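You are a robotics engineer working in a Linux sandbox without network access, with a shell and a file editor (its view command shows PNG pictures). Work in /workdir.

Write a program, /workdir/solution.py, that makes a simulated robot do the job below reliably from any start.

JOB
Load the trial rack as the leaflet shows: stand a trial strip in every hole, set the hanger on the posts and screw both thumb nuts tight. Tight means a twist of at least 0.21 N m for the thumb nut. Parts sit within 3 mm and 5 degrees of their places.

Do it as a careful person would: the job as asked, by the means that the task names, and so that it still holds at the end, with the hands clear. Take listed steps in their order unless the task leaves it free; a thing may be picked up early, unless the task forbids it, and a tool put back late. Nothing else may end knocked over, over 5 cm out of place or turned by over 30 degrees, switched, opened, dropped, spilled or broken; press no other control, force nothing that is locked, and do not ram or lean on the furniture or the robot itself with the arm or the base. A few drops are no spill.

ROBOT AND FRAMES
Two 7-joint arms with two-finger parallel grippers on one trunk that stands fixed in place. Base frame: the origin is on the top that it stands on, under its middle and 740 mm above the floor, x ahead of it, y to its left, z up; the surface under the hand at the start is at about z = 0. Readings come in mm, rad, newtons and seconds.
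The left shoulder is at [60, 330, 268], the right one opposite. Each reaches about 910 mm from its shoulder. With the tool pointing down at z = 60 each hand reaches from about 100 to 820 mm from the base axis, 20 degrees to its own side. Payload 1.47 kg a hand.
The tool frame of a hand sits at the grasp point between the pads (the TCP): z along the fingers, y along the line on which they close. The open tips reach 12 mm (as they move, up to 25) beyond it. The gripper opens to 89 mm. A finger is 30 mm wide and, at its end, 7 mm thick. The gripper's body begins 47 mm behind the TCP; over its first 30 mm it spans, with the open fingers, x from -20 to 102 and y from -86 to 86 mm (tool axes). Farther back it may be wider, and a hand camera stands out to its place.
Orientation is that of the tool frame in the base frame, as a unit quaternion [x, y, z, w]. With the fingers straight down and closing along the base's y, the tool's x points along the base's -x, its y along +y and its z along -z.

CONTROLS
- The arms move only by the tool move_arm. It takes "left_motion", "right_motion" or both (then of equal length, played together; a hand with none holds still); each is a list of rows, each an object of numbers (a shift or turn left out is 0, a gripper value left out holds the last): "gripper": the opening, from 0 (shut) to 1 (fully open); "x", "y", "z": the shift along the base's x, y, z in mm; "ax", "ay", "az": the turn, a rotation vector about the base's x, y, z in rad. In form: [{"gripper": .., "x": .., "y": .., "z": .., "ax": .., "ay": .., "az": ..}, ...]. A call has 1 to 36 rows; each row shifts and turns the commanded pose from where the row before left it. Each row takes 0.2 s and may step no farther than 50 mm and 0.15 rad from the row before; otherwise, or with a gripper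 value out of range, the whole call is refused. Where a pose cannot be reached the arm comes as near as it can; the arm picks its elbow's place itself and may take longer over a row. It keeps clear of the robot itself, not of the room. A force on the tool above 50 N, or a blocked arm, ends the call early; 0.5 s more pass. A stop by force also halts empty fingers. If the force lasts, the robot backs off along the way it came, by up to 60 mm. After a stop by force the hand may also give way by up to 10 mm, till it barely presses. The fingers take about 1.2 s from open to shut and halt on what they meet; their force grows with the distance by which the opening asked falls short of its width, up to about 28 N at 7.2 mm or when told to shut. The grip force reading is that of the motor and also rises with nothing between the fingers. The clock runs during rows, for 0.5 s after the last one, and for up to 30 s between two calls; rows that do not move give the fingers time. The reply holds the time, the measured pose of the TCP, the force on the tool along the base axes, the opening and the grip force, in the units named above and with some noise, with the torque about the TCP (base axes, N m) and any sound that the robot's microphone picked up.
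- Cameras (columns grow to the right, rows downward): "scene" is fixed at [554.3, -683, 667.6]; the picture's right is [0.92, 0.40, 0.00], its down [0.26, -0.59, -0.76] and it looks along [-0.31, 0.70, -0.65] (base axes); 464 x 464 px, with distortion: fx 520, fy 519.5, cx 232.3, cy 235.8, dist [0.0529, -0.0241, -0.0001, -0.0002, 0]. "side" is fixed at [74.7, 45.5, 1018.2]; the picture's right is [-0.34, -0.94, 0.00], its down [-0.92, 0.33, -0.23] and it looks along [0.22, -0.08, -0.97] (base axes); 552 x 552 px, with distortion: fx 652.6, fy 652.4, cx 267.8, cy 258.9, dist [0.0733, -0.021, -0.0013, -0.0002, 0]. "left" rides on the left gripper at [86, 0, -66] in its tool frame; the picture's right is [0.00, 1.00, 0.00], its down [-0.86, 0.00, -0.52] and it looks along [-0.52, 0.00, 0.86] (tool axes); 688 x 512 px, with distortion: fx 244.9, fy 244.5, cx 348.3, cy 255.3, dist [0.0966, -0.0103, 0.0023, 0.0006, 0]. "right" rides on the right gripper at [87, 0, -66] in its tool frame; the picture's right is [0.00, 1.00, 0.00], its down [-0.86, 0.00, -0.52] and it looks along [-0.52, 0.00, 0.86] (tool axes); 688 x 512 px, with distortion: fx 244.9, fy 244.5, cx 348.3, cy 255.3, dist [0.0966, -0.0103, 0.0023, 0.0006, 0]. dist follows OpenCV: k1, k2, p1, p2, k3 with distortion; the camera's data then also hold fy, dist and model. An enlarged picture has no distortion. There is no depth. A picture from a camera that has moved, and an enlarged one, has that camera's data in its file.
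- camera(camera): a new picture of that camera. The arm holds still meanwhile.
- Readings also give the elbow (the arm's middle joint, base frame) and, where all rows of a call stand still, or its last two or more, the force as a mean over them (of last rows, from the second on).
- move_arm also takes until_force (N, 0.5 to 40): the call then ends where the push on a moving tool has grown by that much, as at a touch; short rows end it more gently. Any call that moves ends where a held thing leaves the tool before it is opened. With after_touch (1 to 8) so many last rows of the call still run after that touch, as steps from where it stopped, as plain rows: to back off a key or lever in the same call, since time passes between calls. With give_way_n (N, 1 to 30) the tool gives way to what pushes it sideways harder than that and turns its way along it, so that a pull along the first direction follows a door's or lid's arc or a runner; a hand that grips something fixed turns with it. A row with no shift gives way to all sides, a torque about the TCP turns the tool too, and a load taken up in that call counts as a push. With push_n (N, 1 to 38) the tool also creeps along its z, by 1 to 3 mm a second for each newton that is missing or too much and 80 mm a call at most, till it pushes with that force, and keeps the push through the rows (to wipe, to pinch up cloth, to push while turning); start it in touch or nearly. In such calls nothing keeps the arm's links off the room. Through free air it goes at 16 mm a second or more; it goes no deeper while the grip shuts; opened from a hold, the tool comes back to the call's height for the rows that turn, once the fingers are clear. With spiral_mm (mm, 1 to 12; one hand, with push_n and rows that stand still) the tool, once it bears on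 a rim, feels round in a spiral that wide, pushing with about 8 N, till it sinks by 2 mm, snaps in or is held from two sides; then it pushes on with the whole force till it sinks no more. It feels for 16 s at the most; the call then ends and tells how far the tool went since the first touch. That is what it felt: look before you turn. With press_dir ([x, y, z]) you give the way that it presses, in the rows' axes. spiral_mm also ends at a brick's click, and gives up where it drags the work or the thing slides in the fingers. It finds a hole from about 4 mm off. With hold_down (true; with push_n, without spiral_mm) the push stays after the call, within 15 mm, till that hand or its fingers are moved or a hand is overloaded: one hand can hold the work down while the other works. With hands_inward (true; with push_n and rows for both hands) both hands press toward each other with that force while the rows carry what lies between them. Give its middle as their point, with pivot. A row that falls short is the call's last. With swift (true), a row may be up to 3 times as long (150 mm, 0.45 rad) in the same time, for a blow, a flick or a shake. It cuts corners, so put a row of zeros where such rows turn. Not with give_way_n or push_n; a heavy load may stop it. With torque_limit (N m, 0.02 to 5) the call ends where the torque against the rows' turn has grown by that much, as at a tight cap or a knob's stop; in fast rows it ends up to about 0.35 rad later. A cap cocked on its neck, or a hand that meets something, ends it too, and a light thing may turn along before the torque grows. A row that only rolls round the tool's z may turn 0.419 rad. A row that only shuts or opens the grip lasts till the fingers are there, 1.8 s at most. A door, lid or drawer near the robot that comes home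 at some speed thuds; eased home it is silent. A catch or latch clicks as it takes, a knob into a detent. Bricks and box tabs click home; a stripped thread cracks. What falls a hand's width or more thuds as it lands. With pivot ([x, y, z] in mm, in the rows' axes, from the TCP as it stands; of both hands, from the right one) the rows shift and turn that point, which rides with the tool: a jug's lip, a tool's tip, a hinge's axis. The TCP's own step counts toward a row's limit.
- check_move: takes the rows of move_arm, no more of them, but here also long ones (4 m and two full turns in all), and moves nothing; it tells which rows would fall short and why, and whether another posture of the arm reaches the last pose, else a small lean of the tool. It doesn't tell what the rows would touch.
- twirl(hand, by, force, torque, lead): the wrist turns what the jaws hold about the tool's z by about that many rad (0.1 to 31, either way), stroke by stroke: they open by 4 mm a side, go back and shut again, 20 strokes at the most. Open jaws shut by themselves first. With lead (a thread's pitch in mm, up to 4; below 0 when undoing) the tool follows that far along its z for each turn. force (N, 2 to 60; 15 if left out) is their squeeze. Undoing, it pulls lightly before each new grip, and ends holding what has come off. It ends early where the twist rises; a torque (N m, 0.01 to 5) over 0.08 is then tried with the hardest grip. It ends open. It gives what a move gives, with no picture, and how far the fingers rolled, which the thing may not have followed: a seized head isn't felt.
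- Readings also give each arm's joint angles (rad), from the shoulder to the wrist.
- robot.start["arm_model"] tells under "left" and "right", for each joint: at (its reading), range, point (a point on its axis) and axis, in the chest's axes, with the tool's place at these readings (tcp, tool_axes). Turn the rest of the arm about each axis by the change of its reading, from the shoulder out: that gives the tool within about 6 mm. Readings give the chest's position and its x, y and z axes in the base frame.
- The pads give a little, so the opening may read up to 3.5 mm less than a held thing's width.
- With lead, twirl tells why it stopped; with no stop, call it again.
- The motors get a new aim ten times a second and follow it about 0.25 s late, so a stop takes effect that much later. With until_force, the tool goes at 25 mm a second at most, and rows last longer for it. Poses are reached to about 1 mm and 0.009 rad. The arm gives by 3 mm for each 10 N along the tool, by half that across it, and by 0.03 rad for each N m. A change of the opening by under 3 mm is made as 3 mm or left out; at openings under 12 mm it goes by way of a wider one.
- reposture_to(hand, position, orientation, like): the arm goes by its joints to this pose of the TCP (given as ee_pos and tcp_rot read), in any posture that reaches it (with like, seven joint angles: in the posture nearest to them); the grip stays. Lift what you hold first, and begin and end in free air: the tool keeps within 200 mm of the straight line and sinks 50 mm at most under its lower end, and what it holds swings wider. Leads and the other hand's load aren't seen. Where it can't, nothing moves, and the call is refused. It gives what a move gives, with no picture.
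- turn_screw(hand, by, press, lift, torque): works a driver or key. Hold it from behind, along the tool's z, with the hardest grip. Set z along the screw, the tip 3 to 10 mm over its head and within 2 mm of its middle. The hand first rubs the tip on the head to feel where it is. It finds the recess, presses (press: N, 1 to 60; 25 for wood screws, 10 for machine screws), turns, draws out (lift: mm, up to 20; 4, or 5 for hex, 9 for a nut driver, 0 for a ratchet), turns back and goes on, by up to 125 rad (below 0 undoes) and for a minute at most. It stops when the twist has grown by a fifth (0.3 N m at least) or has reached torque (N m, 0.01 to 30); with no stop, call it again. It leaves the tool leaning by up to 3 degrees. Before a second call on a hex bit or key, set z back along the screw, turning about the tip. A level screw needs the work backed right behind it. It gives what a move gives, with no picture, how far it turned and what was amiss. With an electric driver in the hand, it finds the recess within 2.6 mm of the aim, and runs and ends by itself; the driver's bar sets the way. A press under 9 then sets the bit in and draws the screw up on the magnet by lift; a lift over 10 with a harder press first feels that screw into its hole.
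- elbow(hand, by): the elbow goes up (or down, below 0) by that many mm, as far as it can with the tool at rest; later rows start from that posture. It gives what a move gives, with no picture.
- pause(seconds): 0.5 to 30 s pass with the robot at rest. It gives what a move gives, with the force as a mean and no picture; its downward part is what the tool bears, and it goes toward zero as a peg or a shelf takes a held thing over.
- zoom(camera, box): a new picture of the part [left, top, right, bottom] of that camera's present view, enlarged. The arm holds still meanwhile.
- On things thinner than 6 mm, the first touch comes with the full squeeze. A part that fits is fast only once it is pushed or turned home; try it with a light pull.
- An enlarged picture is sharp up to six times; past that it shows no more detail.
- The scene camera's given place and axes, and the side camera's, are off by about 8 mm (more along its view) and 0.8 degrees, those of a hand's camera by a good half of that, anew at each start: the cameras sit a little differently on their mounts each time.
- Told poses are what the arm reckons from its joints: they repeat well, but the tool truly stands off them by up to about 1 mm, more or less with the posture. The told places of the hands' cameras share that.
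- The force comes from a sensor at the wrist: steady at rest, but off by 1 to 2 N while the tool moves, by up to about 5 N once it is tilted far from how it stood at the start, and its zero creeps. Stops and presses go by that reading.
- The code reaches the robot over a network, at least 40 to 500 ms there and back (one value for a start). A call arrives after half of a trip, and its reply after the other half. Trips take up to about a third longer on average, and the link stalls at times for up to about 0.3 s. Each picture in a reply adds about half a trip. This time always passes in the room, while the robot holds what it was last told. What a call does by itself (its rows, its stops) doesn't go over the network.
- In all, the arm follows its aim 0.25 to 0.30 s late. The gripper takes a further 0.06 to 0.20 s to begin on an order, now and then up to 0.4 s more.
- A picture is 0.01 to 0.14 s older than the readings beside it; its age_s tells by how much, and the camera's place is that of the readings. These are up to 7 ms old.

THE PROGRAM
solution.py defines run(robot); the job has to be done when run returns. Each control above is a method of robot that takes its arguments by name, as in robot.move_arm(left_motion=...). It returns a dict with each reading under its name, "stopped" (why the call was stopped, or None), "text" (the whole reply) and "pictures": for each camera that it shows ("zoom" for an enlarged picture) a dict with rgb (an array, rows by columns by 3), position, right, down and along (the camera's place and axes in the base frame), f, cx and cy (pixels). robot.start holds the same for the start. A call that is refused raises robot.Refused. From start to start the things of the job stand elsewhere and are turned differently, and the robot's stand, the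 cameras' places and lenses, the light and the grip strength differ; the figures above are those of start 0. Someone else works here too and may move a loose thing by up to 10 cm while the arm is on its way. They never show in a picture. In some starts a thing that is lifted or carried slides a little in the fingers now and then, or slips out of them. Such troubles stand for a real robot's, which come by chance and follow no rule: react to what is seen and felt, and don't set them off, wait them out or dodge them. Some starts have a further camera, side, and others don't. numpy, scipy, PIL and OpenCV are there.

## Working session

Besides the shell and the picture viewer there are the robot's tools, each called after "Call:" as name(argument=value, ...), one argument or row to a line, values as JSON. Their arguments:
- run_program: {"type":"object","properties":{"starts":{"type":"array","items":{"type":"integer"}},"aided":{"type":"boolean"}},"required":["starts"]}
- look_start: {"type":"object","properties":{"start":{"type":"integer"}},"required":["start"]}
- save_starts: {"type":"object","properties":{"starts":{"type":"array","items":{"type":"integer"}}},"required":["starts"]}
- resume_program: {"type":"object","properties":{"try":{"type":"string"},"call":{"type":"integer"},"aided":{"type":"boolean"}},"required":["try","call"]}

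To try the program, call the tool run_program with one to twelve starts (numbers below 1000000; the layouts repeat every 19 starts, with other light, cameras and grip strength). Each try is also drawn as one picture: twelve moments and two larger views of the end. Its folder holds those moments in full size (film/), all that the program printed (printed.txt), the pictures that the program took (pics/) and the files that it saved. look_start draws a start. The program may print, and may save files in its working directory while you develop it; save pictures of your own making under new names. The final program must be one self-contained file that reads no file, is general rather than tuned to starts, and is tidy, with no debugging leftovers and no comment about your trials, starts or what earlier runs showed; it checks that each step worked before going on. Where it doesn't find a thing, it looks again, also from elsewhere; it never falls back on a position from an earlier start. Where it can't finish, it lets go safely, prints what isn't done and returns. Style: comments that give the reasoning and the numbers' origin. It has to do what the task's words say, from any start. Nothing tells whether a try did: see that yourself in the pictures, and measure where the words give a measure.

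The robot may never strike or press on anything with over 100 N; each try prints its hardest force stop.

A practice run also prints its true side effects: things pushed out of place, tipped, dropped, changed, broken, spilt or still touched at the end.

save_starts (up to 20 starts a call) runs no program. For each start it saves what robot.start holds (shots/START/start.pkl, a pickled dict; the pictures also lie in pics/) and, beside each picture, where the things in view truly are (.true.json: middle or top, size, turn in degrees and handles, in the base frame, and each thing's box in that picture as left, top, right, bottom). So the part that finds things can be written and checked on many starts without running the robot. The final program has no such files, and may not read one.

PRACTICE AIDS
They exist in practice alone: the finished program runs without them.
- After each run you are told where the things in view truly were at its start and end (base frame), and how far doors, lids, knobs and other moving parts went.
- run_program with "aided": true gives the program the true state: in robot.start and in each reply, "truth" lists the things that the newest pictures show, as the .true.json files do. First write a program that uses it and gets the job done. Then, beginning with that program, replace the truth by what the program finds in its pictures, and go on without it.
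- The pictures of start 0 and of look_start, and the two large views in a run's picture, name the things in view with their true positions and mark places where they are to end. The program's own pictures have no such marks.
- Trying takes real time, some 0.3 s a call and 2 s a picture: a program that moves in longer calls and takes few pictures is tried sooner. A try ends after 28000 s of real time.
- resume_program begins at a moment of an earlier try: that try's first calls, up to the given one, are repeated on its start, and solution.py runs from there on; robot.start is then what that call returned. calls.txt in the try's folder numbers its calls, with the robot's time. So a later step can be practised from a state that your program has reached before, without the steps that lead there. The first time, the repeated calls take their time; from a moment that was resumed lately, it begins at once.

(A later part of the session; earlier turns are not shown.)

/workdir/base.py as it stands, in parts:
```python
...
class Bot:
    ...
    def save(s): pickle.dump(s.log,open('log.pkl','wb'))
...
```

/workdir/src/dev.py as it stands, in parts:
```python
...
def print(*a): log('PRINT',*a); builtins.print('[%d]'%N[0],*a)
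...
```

Call:
run_program(
  starts=[171,172,173,174,175,176,177,178,179,180],
)

```text
start 171: the program ran to its end; ended at 1930 s after 880 calls; force stops 0; side effects: none; picture: runs/036_start171/film.png
truly, at the start (base frame, mm): trial strip middle [250.0, 213.0, 14.0], turned -92.0 degrees; trial strip middle [282.0, 211.0, 14.0], turned -90.0 degrees; trial strip middle [316.0, 212.0, 14.0], turned -89.0 degrees; trial strip middle [350.0, 218.0, 14.0], turned -85.0 degrees; trial strip middle [384.0, 217.0, 14.0], turned -87.0 degrees; trial strip middle [423.0, 209.0, 14.0], turned -86.0 degrees; trial strip middle [452.0, 220.0, 14.0], turned -85.0 degrees; trial strip middle [264.0, -260.0, 14.0], turned -90.0 degrees; trial strip middle [299.0, -258.0, 14.0], turned -93.0 degrees; trial strip middle [333.0, -255.0, 14.0], turned -89.0 degrees; trial strip middle [368.0, -255.0, 14.0], turned -97.0 degrees; trial strip middle [401.0, -253.0, 14.0], turned -95.0 degrees; trial strip middle [454.0, -253.0, 14.0], turned -87.0 degrees; rack hanger middle [124.0, -46.0, 66.0], turned 77.0 degrees; thumb nut middle [217.0, -35.0, 7.0], turned 67.0 degrees; thumb nut middle [572.0, -225.0, 7.0], turned -130.0 degrees
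truly, at the end (base frame, mm): trial strip middle [343.0, -87.0, 60.0], turned -83.0 degrees; trial strip middle [343.0, -66.0, 60.0], turned -90.0 degrees; trial strip middle [343.0, -43.0, 60.0], turned -84.0 degrees; trial strip middle [344.0, -21.0, 60.0], turned -83.0 degrees; trial strip middle [343.0, 1.0, 60.0], turned -84.0 degrees; trial strip middle [343.0, 24.0, 60.0], turned -83.0 degrees; trial strip middle [344.0, 46.0, 60.0], turned -84.0 degrees; trial strip middle [366.0, 34.0, 60.0], turned 97.0 degrees; trial strip middle [366.0, 13.0, 60.0], turned 97.0 degrees; trial strip middle [365.0, -10.0, 60.0], turned 96.0 degrees; trial strip middle [366.0, -31.0, 60.0], turned 96.0 degrees; trial strip middle [365.0, -54.0, 60.0], turned 96.0 degrees; trial strip middle [365.0, -76.0, 60.0], turned 97.0 degrees; rack hanger middle [355.0, -21.0, 178.0], turned -90.0 degrees; thumb nut middle [355.0, 72.0, 122.0], turned 59.0 degrees; thumb nut middle [354.0, -114.0, 122.0], turned -70.0 degrees
Done: the rack is loaded and both nuts are tight.

start 172: the program ran to its end; ended at 1630 s after 880 calls; force stops 0; side effects: none; picture: runs/036_start172/film.png
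truly, at the start (base frame, mm): trial strip middle [198.0, 214.0, 14.0], turned -91.0 degrees; trial strip middle [232.0, 211.0, 14.0], turned -90.0 degrees; trial strip middle [266.0, 212.0, 14.0], turned -89.0 degrees; trial strip middle [300.0, 218.0, 14.0], turned -85.0 degrees; trial strip middle [342.0, 217.0, 14.0], turned -86.0 degrees; trial strip middle [368.0, 211.0, 14.0], turned -89.0 degrees; trial strip middle [402.0, 220.0, 14.0], turned -85.0 degrees; trial strip middle [220.0, -259.0, 14.0], turned -90.0 degrees; trial strip middle [249.0, -258.0, 14.0], turned -93.0 degrees; trial strip middle [283.0, -255.0, 14.0], turned -89.0 degrees; trial strip middle [317.0, -253.0, 14.0], turned -95.0 degrees; trial strip middle [351.0, -253.0, 14.0], turned -95.0 degrees; trial strip middle [385.0, -253.0, 14.0], turned -90.0 degrees; rack hanger middle [169.0, -38.0, 66.0], turned -88.0 degrees; thumb nut middle [148.0, 144.0, 7.0], turned 66.0 degrees; thumb nut middle [109.0, -233.0, 7.0], turned 107.0 degrees
truly, at the end (base frame, mm): trial strip middle [293.0, -87.0, 60.0], turned -94.0 degrees; trial strip middle [293.0, -65.0, 60.0], turned -94.0 degrees; trial strip middle [294.0, -43.0, 60.0], turned -94.0 degrees; trial strip middle [293.0, -20.0, 60.0], turned -94.0 degrees; trial strip middle [294.0, 2.0, 60.0], turned -94.0 degrees; trial strip middle [294.0, 23.0, 60.0], turned -94.0 degrees; trial strip middle [293.0, 46.0, 60.0], turned -94.0 degrees; trial strip middle [316.0, 34.0, 60.0], turned 88.0 degrees; trial strip middle [315.0, 13.0, 60.0], turned 86.0 degrees; trial strip middle [315.0, -9.0, 60.0], turned 86.0 degrees; trial strip middle [315.0, -31.0, 60.0], turned 87.0 degrees; trial strip middle [315.0, -53.0, 60.0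], turned 87.0 degrees; trial strip middle [315.0, -76.0, 60.0], turned 87.0 degrees; rack hanger middle [305.0, -20.0, 178.0], turned -90.0 degrees; thumb nut middle [304.0, 72.0, 122.0], turned -34.0 degrees; thumb nut middle [304.0, -114.0, 122.0], turned 25.0 degrees
Done: the rack is loaded and both nuts are tight.

start 173: the program ran to its end; ended at 1920 s after 852 calls; force stops 0; side effects: none; picture: runs/036_start173/film.png
truly, at the start (base frame, mm): trial strip middle [201.0, 216.0, 14.0], turned -88.0 degrees; trial strip middle [228.0, 211.0, 14.0], turned -88.0 degrees; trial strip middle [263.0, 214.0, 14.0], turned -91.0 degrees; trial strip middle [300.0, 217.0, 14.0], turned -83.0 degrees; trial strip middle [334.0, 217.0, 14.0], turned -87.0 degrees; trial strip middle [368.0, 211.0, 14.0], turned -89.0 degrees; trial strip middle [402.0, 220.0, 14.0], turned -85.0 degrees; trial strip middle [205.0, -261.0, 14.0], turned -98.0 degrees; trial strip middle [246.0, -254.0, 14.0], turned -97.0 degrees; trial strip middle [283.0, -255.0, 14.0], turned -89.0 degrees; trial strip middle [312.0, -254.0, 14.0], turned -92.0 degrees; trial strip middle [352.0, -254.0, 14.0], turned -91.0 degrees; trial strip middle [385.0, -253.0, 14.0], turned -90.0 degrees; rack hanger middle [204.0, -51.0, 66.0], turned 86.0 degrees; thumb nut middle [234.0, 103.0, 7.0], turned -36.0 degrees; thumb nut middle [112.0, -82.0, 7.0], turned -27.0 degrees
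truly, at the end (base frame, mm): trial strip middle [294.0, -85.0, 60.0], turned -106.0 degrees; trial strip middle [294.0, -64.0, 60.0], turned -106.0 degrees; trial strip middle [294.0, -41.0, 60.0], turned -107.0 degrees; trial strip middle [294.0, -19.0, 60.0], turned -107.0 degrees; trial strip middle [295.0, 2.0, 60.0], turned -107.0 degrees; trial strip middle [295.0, 26.0, 60.0], turned 90.0 degrees; trial strip middle [295.0, 46.0, 60.0], turned -108.0 degrees; trial strip middle [316.0, 36.0, 60.0], turned 75.0 degrees; trial strip middle [317.0, 14.0, 60.0], turned 78.0 degrees; trial strip middle [316.0, -8.0, 60.0], turned 78.0 degrees; trial strip middle [316.0, -32.0, 60.0], turned 90.0 degrees; trial strip middle [316.0, -52.0, 60.0], turned 78.0 degrees; trial strip middle [317.0, -74.0, 60.0], turned 79.0 degrees; rack hanger middle [306.0, -20.0, 178.0], turned -90.0 degrees; thumb nut middle [306.0, 74.0, 122.0], turned -71.0 degrees; thumb nut middle [305.0, -112.0, 122.0], turned -74.0 degrees
Done: the rack is loaded and both nuts are tight.

start 174: the program ran to its end; ended at 1641 s after 864 calls; force stops 0; side effects: none; picture: runs/036_start174/film.png
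truly, at the start (base frame, mm): trial strip middle [248.0, 264.0, 14.0], turned -91.0 degrees; trial strip middle [289.0, 259.0, 14.0], turned -98.0 degrees; trial strip middle [316.0, 262.0, 14.0], turned -89.0 degrees; trial strip middle [344.0, 265.0, 14.0], turned -84.0 degrees; trial strip middle [384.0, 267.0, 14.0], turned -87.0 degrees; trial strip middle [423.0, 260.0, 14.0], turned -94.0 degrees; trial strip middle [452.0, 270.0, 14.0], turned -85.0 degrees; trial strip middle [265.0, -208.0, 14.0], turned -93.0 degrees; trial strip middle [299.0, -208.0, 14.0], turned -93.0 degrees; trial strip middle [333.0, -205.0, 14.0], turned -89.0 degrees; trial strip middle [362.0, -204.0, 14.0], turned -99.0 degrees; trial strip middle [401.0, -203.0, 14.0], turned -95.0 degrees; trial strip middle [435.0, -203.0, 14.0], turned -90.0 degrees; rack hanger middle [188.0, -34.0, 66.0], turned -140.0 degrees; thumb nut middle [474.0, 5.0, 7.0], turned 77.0 degrees; thumb nut middle [194.0, 128.0, 7.0], turned 123.0 degrees
truly, at the end (base frame, mm): trial strip middle [345.0, -36.0, 60.0], turned -124.0 degrees; trial strip middle [345.0, -13.0, 60.0], turned -124.0 degrees; trial strip middle [345.0, 9.0, 60.0], turned -124.0 degrees; trial strip middle [344.0, 30.0, 60.0], turned -124.0 degrees; trial strip middle [344.0, 54.0, 60.0], turned -124.0 degrees; trial strip middle [345.0, 76.0, 60.0], turned -124.0 degrees; trial strip middle [345.0, 97.0, 60.0], turned -124.0 degrees; trial strip middle [367.0, 85.0, 60.0], turned 57.0 degrees; trial strip middle [367.0, 64.0, 60.0], turned 57.0 degrees; trial strip middle [366.0, 42.0, 60.0], turned 177.0 degrees; trial strip middle [367.0, 20.0, 60.0], turned 57.0 degrees; trial strip middle [367.0, -2.0, 60.0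], turned 58.0 degrees; trial strip middle [367.0, -25.0, 60.0], turned 56.0 degrees; rack hanger middle [356.0, 30.0, 178.0], turned -90.0 degrees; thumb nut middle [355.0, -62.0, 122.0], turned 44.0 degrees; thumb nut middle [356.0, 124.0, 122.0], turned 118.0 degrees
Done: the rack is loaded and both nuts are tight.

start 175: the program ran to its end; ended at 1725 s after 919 calls; force stops 0; side effects: none; picture: runs/036_start175/film.png
truly, at the start (base frame, mm): trial strip middle [248.0, 264.0, 14.0], turned -91.0 degrees; trial strip middle [290.0, 260.0, 14.0], turned -95.0 degrees; trial strip middle [316.0, 262.0, 14.0], turned -89.0 degrees; trial strip middle [350.0, 268.0, 14.0], turned -85.0 degrees; trial strip middle [384.0, 267.0, 14.0], turned -87.0 degrees; trial strip middle [418.0, 261.0, 14.0], turned -89.0 degrees; trial strip middle [452.0, 270.0, 14.0], turned -85.0 degrees; trial strip middle [265.0, -208.0, 14.0], turned -93.0 degrees; trial strip middle [299.0, -208.0, 14.0], turned -93.0 degrees; trial strip middle [333.0, -205.0, 14.0], turned -89.0 degrees; trial strip middle [367.0, -203.0, 14.0], turned -95.0 degrees; trial strip middle [410.0, -204.0, 14.0], turned -92.0 degrees; trial strip middle [435.0, -203.0, 14.0], turned -90.0 degrees; rack hanger middle [201.0, -9.0, 66.0], turned -57.0 degrees; thumb nut middle [442.0, 142.0, 7.0], turned 10.0 degrees; thumb nut middle [90.0, -157.0, 7.0], turned -172.0 degrees
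truly, at the end (base frame, mm): trial strip middle [344.0, -36.0, 60.0], turned 60.0 degrees; trial strip middle [344.0, -13.0, 60.0], turned 59.0 degrees; trial strip middle [344.0, 8.0, 60.0], turned 60.0 degrees; trial strip middle [344.0, 30.0, 60.0], turned 60.0 degrees; trial strip middle [344.0, 52.0, 60.0], turned 60.0 degrees; trial strip middle [344.0, 74.0, 60.0], turned 60.0 degrees; trial strip middle [345.0, 96.0, 60.0], turned 60.0 degrees; trial strip middle [366.0, 85.0, 60.0], turned -119.0 degrees; trial strip middle [366.0, 63.0, 60.0], turned -119.0 degrees; trial strip middle [366.0, 41.0, 60.0], turned -119.0 degrees; trial strip middle [366.0, 19.0, 60.0], turned -118.0 degrees; trial strip middle [366.0, -3.0, 60.0], turned -119.0 degrees; trial strip middle [366.0, -24.0, 60.0], turned -118.0 degrees; rack hanger middle [355.0, 31.0, 178.0], turned -91.0 degrees; thumb nut middle [356.0, 124.0, 122.0], turned -25.0 degrees; thumb nut middle [354.0, -62.0, 122.0], turned 148.0 degrees
Trying again: the nut is not where it was seen.
Done: the rack is loaded and both nuts are tight.

start 176: the program ran to its end; ended at 1831 s after 853 calls; force stops 0; side effects: none; picture: runs/036_start176/film.png
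truly, at the start (base frame, mm): trial strip middle [198.0, 214.0, 14.0], turned -91.0 degrees; trial strip middle [232.0, 211.0, 14.0], turned -90.0 degrees; trial strip middle [266.0, 212.0, 14.0], turned -89.0 degrees; trial strip middle [307.0, 214.0, 14.0], turned -86.0 degrees; trial strip middle [334.0, 217.0, 14.0], turned -87.0 degrees; trial strip middle [360.0, 211.0, 14.0], turned -91.0 degrees; trial strip middle [392.0, 220.0, 14.0], turned -81.0 degrees; trial strip middle [210.0, -261.0, 14.0], turned -89.0 degrees; trial strip middle [247.0, -255.0, 14.0], turned -86.0 degrees; trial strip middle [283.0, -255.0, 14.0], turned -89.0 degrees; trial strip middle [317.0, -253.0, 14.0], turned -95.0 degrees; trial strip middle [351.0, -253.0, 14.0], turned -95.0 degrees; trial strip middle [385.0, -253.0, 14.0], turned -90.0 degrees; rack hanger middle [199.0, -34.0, 66.0], turned -86.0 degrees; thumb nut middle [107.0, -183.0, 7.0], turned -178.0 degrees; thumb nut middle [96.0, 95.0, 7.0], turned -130.0 degrees
truly, at the end (base frame, mm): trial strip middle [293.0, -85.0, 60.0], turned -102.0 degrees; trial strip middle [294.0, -63.0, 60.0], turned -103.0 degrees; trial strip middle [293.0, -41.0, 60.0], turned -104.0 degrees; trial strip middle [293.0, -19.0, 60.0], turned -102.0 degrees; trial strip middle [294.0, 2.0, 60.0], turned -103.0 degrees; trial strip middle [293.0, 25.0, 60.0], turned -102.0 degrees; trial strip middle [294.0, 46.0, 60.0], turned -103.0 degrees; trial strip middle [316.0, 35.0, 60.0], turned 95.0 degrees; trial strip middle [315.0, 13.0, 60.0], turned 73.0 degrees; trial strip middle [316.0, -9.0, 60.0], turned 73.0 degrees; trial strip middle [316.0, -31.0, 60.0], turned 73.0 degrees; trial strip middle [315.0, -53.0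, 60.0], turned 73.0 degrees; trial strip middle [315.0, -75.0, 60.0], turned 73.0 degrees; rack hanger middle [305.0, -19.0, 178.0], turned -91.0 degrees; thumb nut middle [304.0, -113.0, 122.0], turned 115.0 degrees; thumb nut middle [305.0, 73.0, 122.0], turned -64.0 degrees
Done: the rack is loaded and both nuts are tight.

start 177: the program ran to its end; ended at 1670 s after 917 calls; force stops 0; side effects: none; picture: runs/036_start177/film.png
truly, at the start (base frame, mm): trial strip middle [256.0, 165.0, 14.0], turned -94.0 degrees; trial strip middle [291.0, 157.0, 14.0], turned -89.0 degrees; trial strip middle [316.0, 162.0, 14.0], turned -89.0 degrees; trial strip middle [355.0, 164.0, 14.0], turned -88.0 degrees; trial strip middle [384.0, 166.0, 14.0], turned -87.0 degrees; trial strip middle [418.0, 161.0, 14.0], turned -89.0 degrees; trial strip middle [452.0, 170.0, 14.0], turned -85.0 degrees; trial strip middle [251.0, -312.0, 14.0], turned -95.0 degrees; trial strip middle [299.0, -308.0, 14.0], turned -93.0 degrees; trial strip middle [333.0, -305.0, 14.0], turned -89.0 degrees; trial strip middle [367.0, -303.0, 14.0], turned -95.0 degrees; trial strip middle [401.0, -303.0, 14.0], turned -95.0 degrees; trial strip middle [435.0, -303.0, 14.0], turned -90.0 degrees; rack hanger middle [230.0, -100.0, 66.0], turned -89.0 degrees; thumb nut middle [259.0, 41.0, 7.0], turned 20.0 degrees; thumb nut middle [159.0, -91.0, 7.0], turned 71.0 degrees
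truly, at the end (base frame, mm): trial strip middle [342.0, -137.0, 60.0], turned 3.0 degrees; trial strip middle [344.0, -115.0, 60.0], turned 3.0 degrees; trial strip middle [343.0, -93.0, 60.0], turned 3.0 degrees; trial strip middle [343.0, -70.0, 60.0], turned 3.0 degrees; trial strip middle [343.0, -48.0, 60.0], turned 2.0 degrees; trial strip middle [343.0, -27.0, 60.0], turned 3.0 degrees; trial strip middle [343.0, -5.0, 60.0], turned 3.0 degrees; trial strip middle [366.0, -16.0, 60.0], turned -176.0 degrees; trial strip middle [366.0, -38.0, 60.0], turned -177.0 degrees; trial strip middle [365.0, -60.0, 60.0], turned -177.0 degrees; trial strip middle [366.0, -82.0, 60.0], turned -177.0 degrees; trial strip middle [365.0, -104.0, 60.0], turned -178.0 degrees; trial strip middle [366.0, -127.0, 60.0], turned -177.0 degrees; rack hanger middle [354.0, -71.0, 178.0], turned -91.0 degrees; thumb nut middle [355.0, 22.0, 122.0], turned 26.0 degrees; thumb nut middle [354.0, -164.0, 122.0], turned 16.0 degrees
Done: the rack is loaded and both nuts are tight.

start 178: the program ran to its end; ended at 1639 s after 867 calls; force stops 0; side effects: none; picture: runs/036_start178/film.png
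truly, at the start (base frame, mm): trial strip middle [248.0, 264.0, 14.0], turned -91.0 degrees; trial strip middle [282.0, 261.0, 14.0], turned -90.0 degrees; trial strip middle [308.0, 265.0, 14.0], turned -88.0 degrees; trial strip middle [350.0, 268.0, 14.0], turned -85.0 degrees; trial strip middle [384.0, 267.0, 14.0], turned -87.0 degrees; trial strip middle [418.0, 261.0, 14.0], turned -89.0 degrees; trial strip middle [452.0, 270.0, 14.0], turned -85.0 degrees; trial strip middle [248.0, -209.0, 14.0], turned -91.0 degrees; trial strip middle [277.0, -205.0, 14.0], turned -98.0 degrees; trial strip middle [333.0, -205.0, 14.0], turned -89.0 degrees; trial strip middle [367.0, -203.0, 14.0], turned -95.0 degrees; trial strip middle [401.0, -203.0, 14.0], turned -95.0 degrees; trial strip middle [435.0, -203.0, 14.0], turned -90.0 degrees; rack hanger middle [251.0, 37.0, 66.0], turned -89.0 degrees; thumb nut middle [196.0, 195.0, 7.0], turned -29.0 degrees; thumb nut middle [489.0, -77.0, 7.0], turned -12.0 degrees
truly, at the end (base frame, mm): trial strip middle [343.0, -36.0, 60.0], turned 11.0 degrees; trial strip middle [344.0, -13.0, 60.0], turned 11.0 degrees; trial strip middle [344.0, 9.0, 60.0], turned 11.0 degrees; trial strip middle [344.0, 31.0, 60.0], turned 11.0 degrees; trial strip middle [345.0, 53.0, 60.0], turned 11.0 degrees; trial strip middle [344.0, 73.0, 60.0], turned -90.0 degrees; trial strip middle [345.0, 97.0, 60.0], turned 11.0 degrees; trial strip middle [366.0, 86.0, 60.0], turned -168.0 degrees; trial strip middle [366.0, 64.0, 60.0], turned -168.0 degrees; trial strip middle [366.0, 42.0, 60.0], turned -168.0 degrees; trial strip middle [366.0, 20.0, 60.0], turned -168.0 degrees; trial strip middle [366.0, -3.0, 60.0],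 turned -168.0 degrees; trial strip middle [366.0, -24.0, 60.0], turned -168.0 degrees; rack hanger middle [355.0, 30.0, 178.0], turned -91.0 degrees; thumb nut middle [356.0, 124.0, 122.0], turned -21.0 degrees; thumb nut middle [354.0, -62.0, 122.0], turned -36.0 degrees
Done: the rack is loaded and both nuts are tight.

start 179: the program ran to its end; ended at 1784 s after 854 calls; force stops 0; side effects: none; picture: runs/036_start179/film.png
truly, at the start (base frame, mm): trial strip middle [249.0, 265.0, 14.0], turned -95.0 degrees; trial strip middle [286.0, 261.0, 14.0], turned -90.0 degrees; trial strip middle [316.0, 262.0, 14.0], turned -89.0 degrees; trial strip middle [350.0, 268.0, 14.0], turned -85.0 degrees; trial strip middle [384.0, 267.0, 14.0], turned -87.0 degrees; trial strip middle [418.0, 261.0, 14.0], turned -89.0 degrees; trial strip middle [452.0, 270.0, 14.0], turned -85.0 degrees; trial strip middle [265.0, -208.0, 14.0], turned -93.0 degrees; trial strip middle [301.0, -203.0, 14.0], turned -93.0 degrees; trial strip middle [339.0, -205.0, 14.0], turned -93.0 degrees; trial strip middle [367.0, -203.0, 14.0], turned -95.0 degrees; trial strip middle [401.0, -203.0, 14.0], turned -95.0 degrees; trial strip middle [435.0, -203.0, 14.0], turned -90.0 degrees; rack hanger middle [235.0, 29.0, 66.0], turned -88.0 degrees; thumb nut middle [209.0, 193.0, 7.0], turned -107.0 degrees; thumb nut middle [437.0, 85.0, 7.0], turned 7.0 degrees
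truly, at the end (base frame, mm): trial strip middle [343.0, -36.0, 60.0], turned 65.0 degrees; trial strip middle [343.0, -15.0, 60.0], turned 67.0 degrees; trial strip middle [344.0, 8.0, 60.0], turned 66.0 degrees; trial strip middle [343.0, 29.0, 60.0], turned 66.0 degrees; trial strip middle [344.0, 52.0, 60.0], turned 66.0 degrees; trial strip middle [344.0, 74.0, 60.0], turned 67.0 degrees; trial strip middle [344.0, 95.0, 60.0], turned 66.0 degrees; trial strip middle [366.0, 84.0, 60.0], turned -113.0 degrees; trial strip middle [366.0, 62.0, 60.0], turned -114.0 degrees; trial strip middle [366.0, 41.0, 60.0], turned -113.0 degrees; trial strip middle [366.0, 17.0, 60.0], turned -114.0 degrees; trial strip middle [365.0, -4.0, 60.0], turned -114.0 degrees; trial strip middle [365.0, -26.0, 60.0], turned -113.0 degrees; rack hanger middle [355.0, 28.0, 178.0], turned -90.0 degrees; thumb nut middle [355.0, 122.0, 122.0], turned -139.0 degrees; thumb nut middle [354.0, -64.0, 122.0], turned -46.0 degrees
Done: the rack is loaded and both nuts are tight.

start 180: the program ran to its end; ended at 1627 s after 885 calls; force stops 0; side effects: none; picture: runs/036_start180/film.png
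truly, at the start (base frame, mm): trial strip middle [248.0, 214.0, 14.0], turned -91.0 degrees; trial strip middle [278.0, 210.0, 14.0], turned -96.0 degrees; trial strip middle [317.0, 216.0, 14.0], turned -92.0 degrees; trial strip middle [350.0, 218.0, 14.0], turned -85.0 degrees; trial strip middle [392.0, 216.0, 14.0], turned -83.0 degrees; trial strip middle [418.0, 211.0, 14.0], turned -89.0 degrees; trial strip middle [452.0, 220.0, 14.0], turned -85.0 degrees; trial strip middle [252.0, -261.0, 14.0], turned -90.0 degrees; trial strip middle [299.0, -258.0, 14.0], turned -93.0 degrees; trial strip middle [333.0, -255.0, 14.0], turned -89.0 degrees; trial strip middle [367.0, -253.0, 14.0], turned -95.0 degrees; trial strip middle [401.0, -253.0, 14.0], turned -95.0 degrees; trial strip middle [435.0, -253.0, 14.0], turned -90.0 degrees; rack hanger middle [113.0, -135.0, 66.0], turned -162.0 degrees; thumb nut middle [599.0, 234.0, 7.0], turned 142.0 degrees; thumb nut middle [460.0, -119.0, 7.0], turned 26.0 degrees
truly, at the end (base frame, mm): trial strip middle [343.0, -86.0, 60.0], turned -99.0 degrees; trial strip middle [344.0, -64.0, 60.0], turned -99.0 degrees; trial strip middle [344.0, -43.0, 60.0], turned -100.0 degrees; trial strip middle [343.0, -21.0, 60.0], turned -100.0 degrees; trial strip middle [344.0, 1.0, 60.0], turned -100.0 degrees; trial strip middle [345.0, 24.0, 60.0], turned -99.0 degrees; trial strip middle [345.0, 46.0, 60.0], turned -99.0 degrees; trial strip middle [366.0, 35.0, 60.0], turned 82.0 degrees; trial strip middle [366.0, 12.0, 60.0], turned 81.0 degrees; trial strip middle [366.0, -10.0, 60.0], turned 81.0 degrees; trial strip middle [366.0, -32.0, 60.0], turned 81.0 degrees; trial strip middle [366.0, -53.0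, 60.0], turned 82.0 degrees; trial strip middle [365.0, -76.0, 60.0], turned 81.0 degrees; rack hanger middle [355.0, -21.0, 178.0], turned -91.0 degrees; thumb nut middle [354.0, -114.0, 122.0], turned 20.0 degrees; thumb nut middle [356.0, 72.0, 122.0], turned -32.0 degrees
Done: the rack is loaded and both nuts are tight.
```

View /workdir/runs/036_start175/film.png

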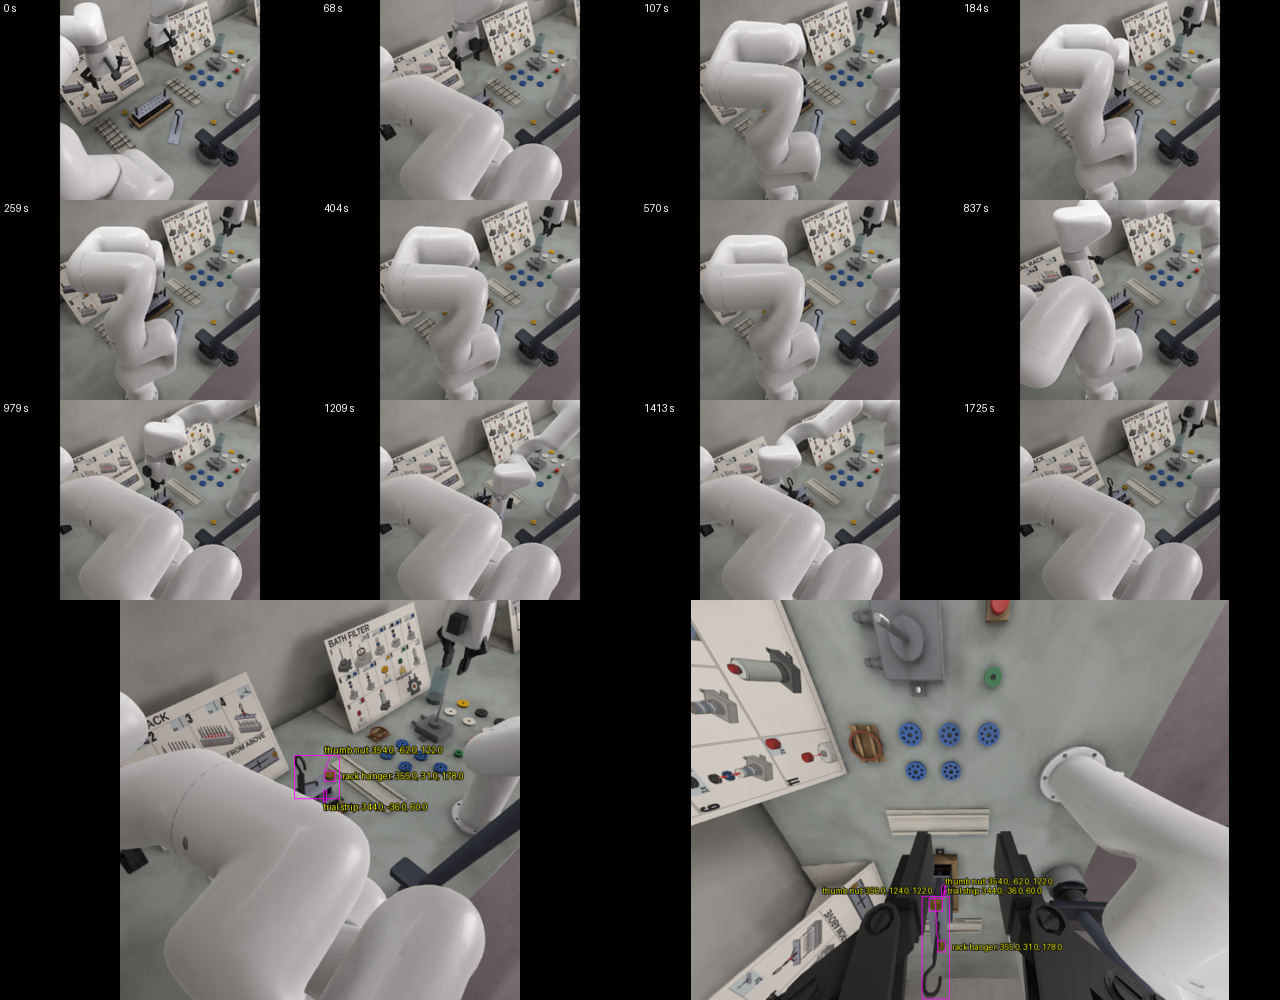

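```bash
cd /workdir/runs; ls 036_start175 036_start175/pics | head -30; tail -22 036_start175/calls.txt | cut -c1-400; cmp 036_start175/solution.py ../solution.py && echo same
```

```text
036_start175:
calls.txt
film
film.png
pics
printed.txt
solution.py

036_start175/pics:
000_left.json
000_left.png
000_right.json
000_right.png
000_scene.json
000_scene.png
000_side.json
000_side.png
011_zoom.json
011_zoom.png
016_zoom.json
016_zoom.png
022_zoom.json
022_zoom.png
027_zoom.json
027_zoom.png
031_zoom.json
031_zoom.png
035_zoom.json
035_zoom.png
038_zoom.json
898 1693.4 s pause
899 1694.7 s move_arm
900 1696.0 s move_arm
901 1697.3 s move_arm
902 1698.6 s move_arm
903 1699.9 s move_arm
904 1701.2 s move_arm
905 1702.5 s move_arm
906 1703.8 s move_arm
907 1705.1 s move_arm
908 1706.4 s move_arm
909 1707.8 s move_arm
910 1709.1 s move_arm
911 1710.4 s move_arm
912 1711.6 s move_arm
913 1712.9 s move_arm
914 1714.0 s move_arm
915 1716.8 s move_arm
916 1717.9 s pause
917 1718.0 s zoom
918 1724.2 s move_arm
919 1725.2 s reposture_to
same
```

```bash
cd /workdir; python3 - <<'E'
import glob
from PIL import Image, ImageDraw
ims=[]
for s in range(171,181):
    f=sorted(glob.glob(f'runs/036_start{s}/pics/*_zoom.png'))
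    print(s,len(f),f[-1])
    im=Image.open(f[-1]).convert('RGB'); im=im.resize((320,int(320*im.height/im.width)))
    ImageDraw.Draw(im).text((4,4),str(s),fill=(255,255,0)); ims.append(im)
W,H=ims[0].size
m=Image.new('RGB',(W*5,H*2))
for i,im in enumerate(ims): m.paste(im,(i%5*W,i//5*H))
m.save('v/end036.png')
E
```

```text
171 94 runs/036_start171/pics/942_zoom.png
172 88 runs/036_start172/pics/941_zoom.png
173 87 runs/036_start173/pics/916_zoom.png
174 89 runs/036_start174/pics/924_zoom.png
175 94 runs/036_start175/pics/979_zoom.png
176 87 runs/036_start176/pics/916_zoom.png
177 93 runs/036_start177/pics/980_zoom.png
178 89 runs/036_start178/pics/927_zoom.png
179 88 runs/036_start179/pics/916_zoom.png
180 87 runs/036_start180/pics/947_zoom.png
```

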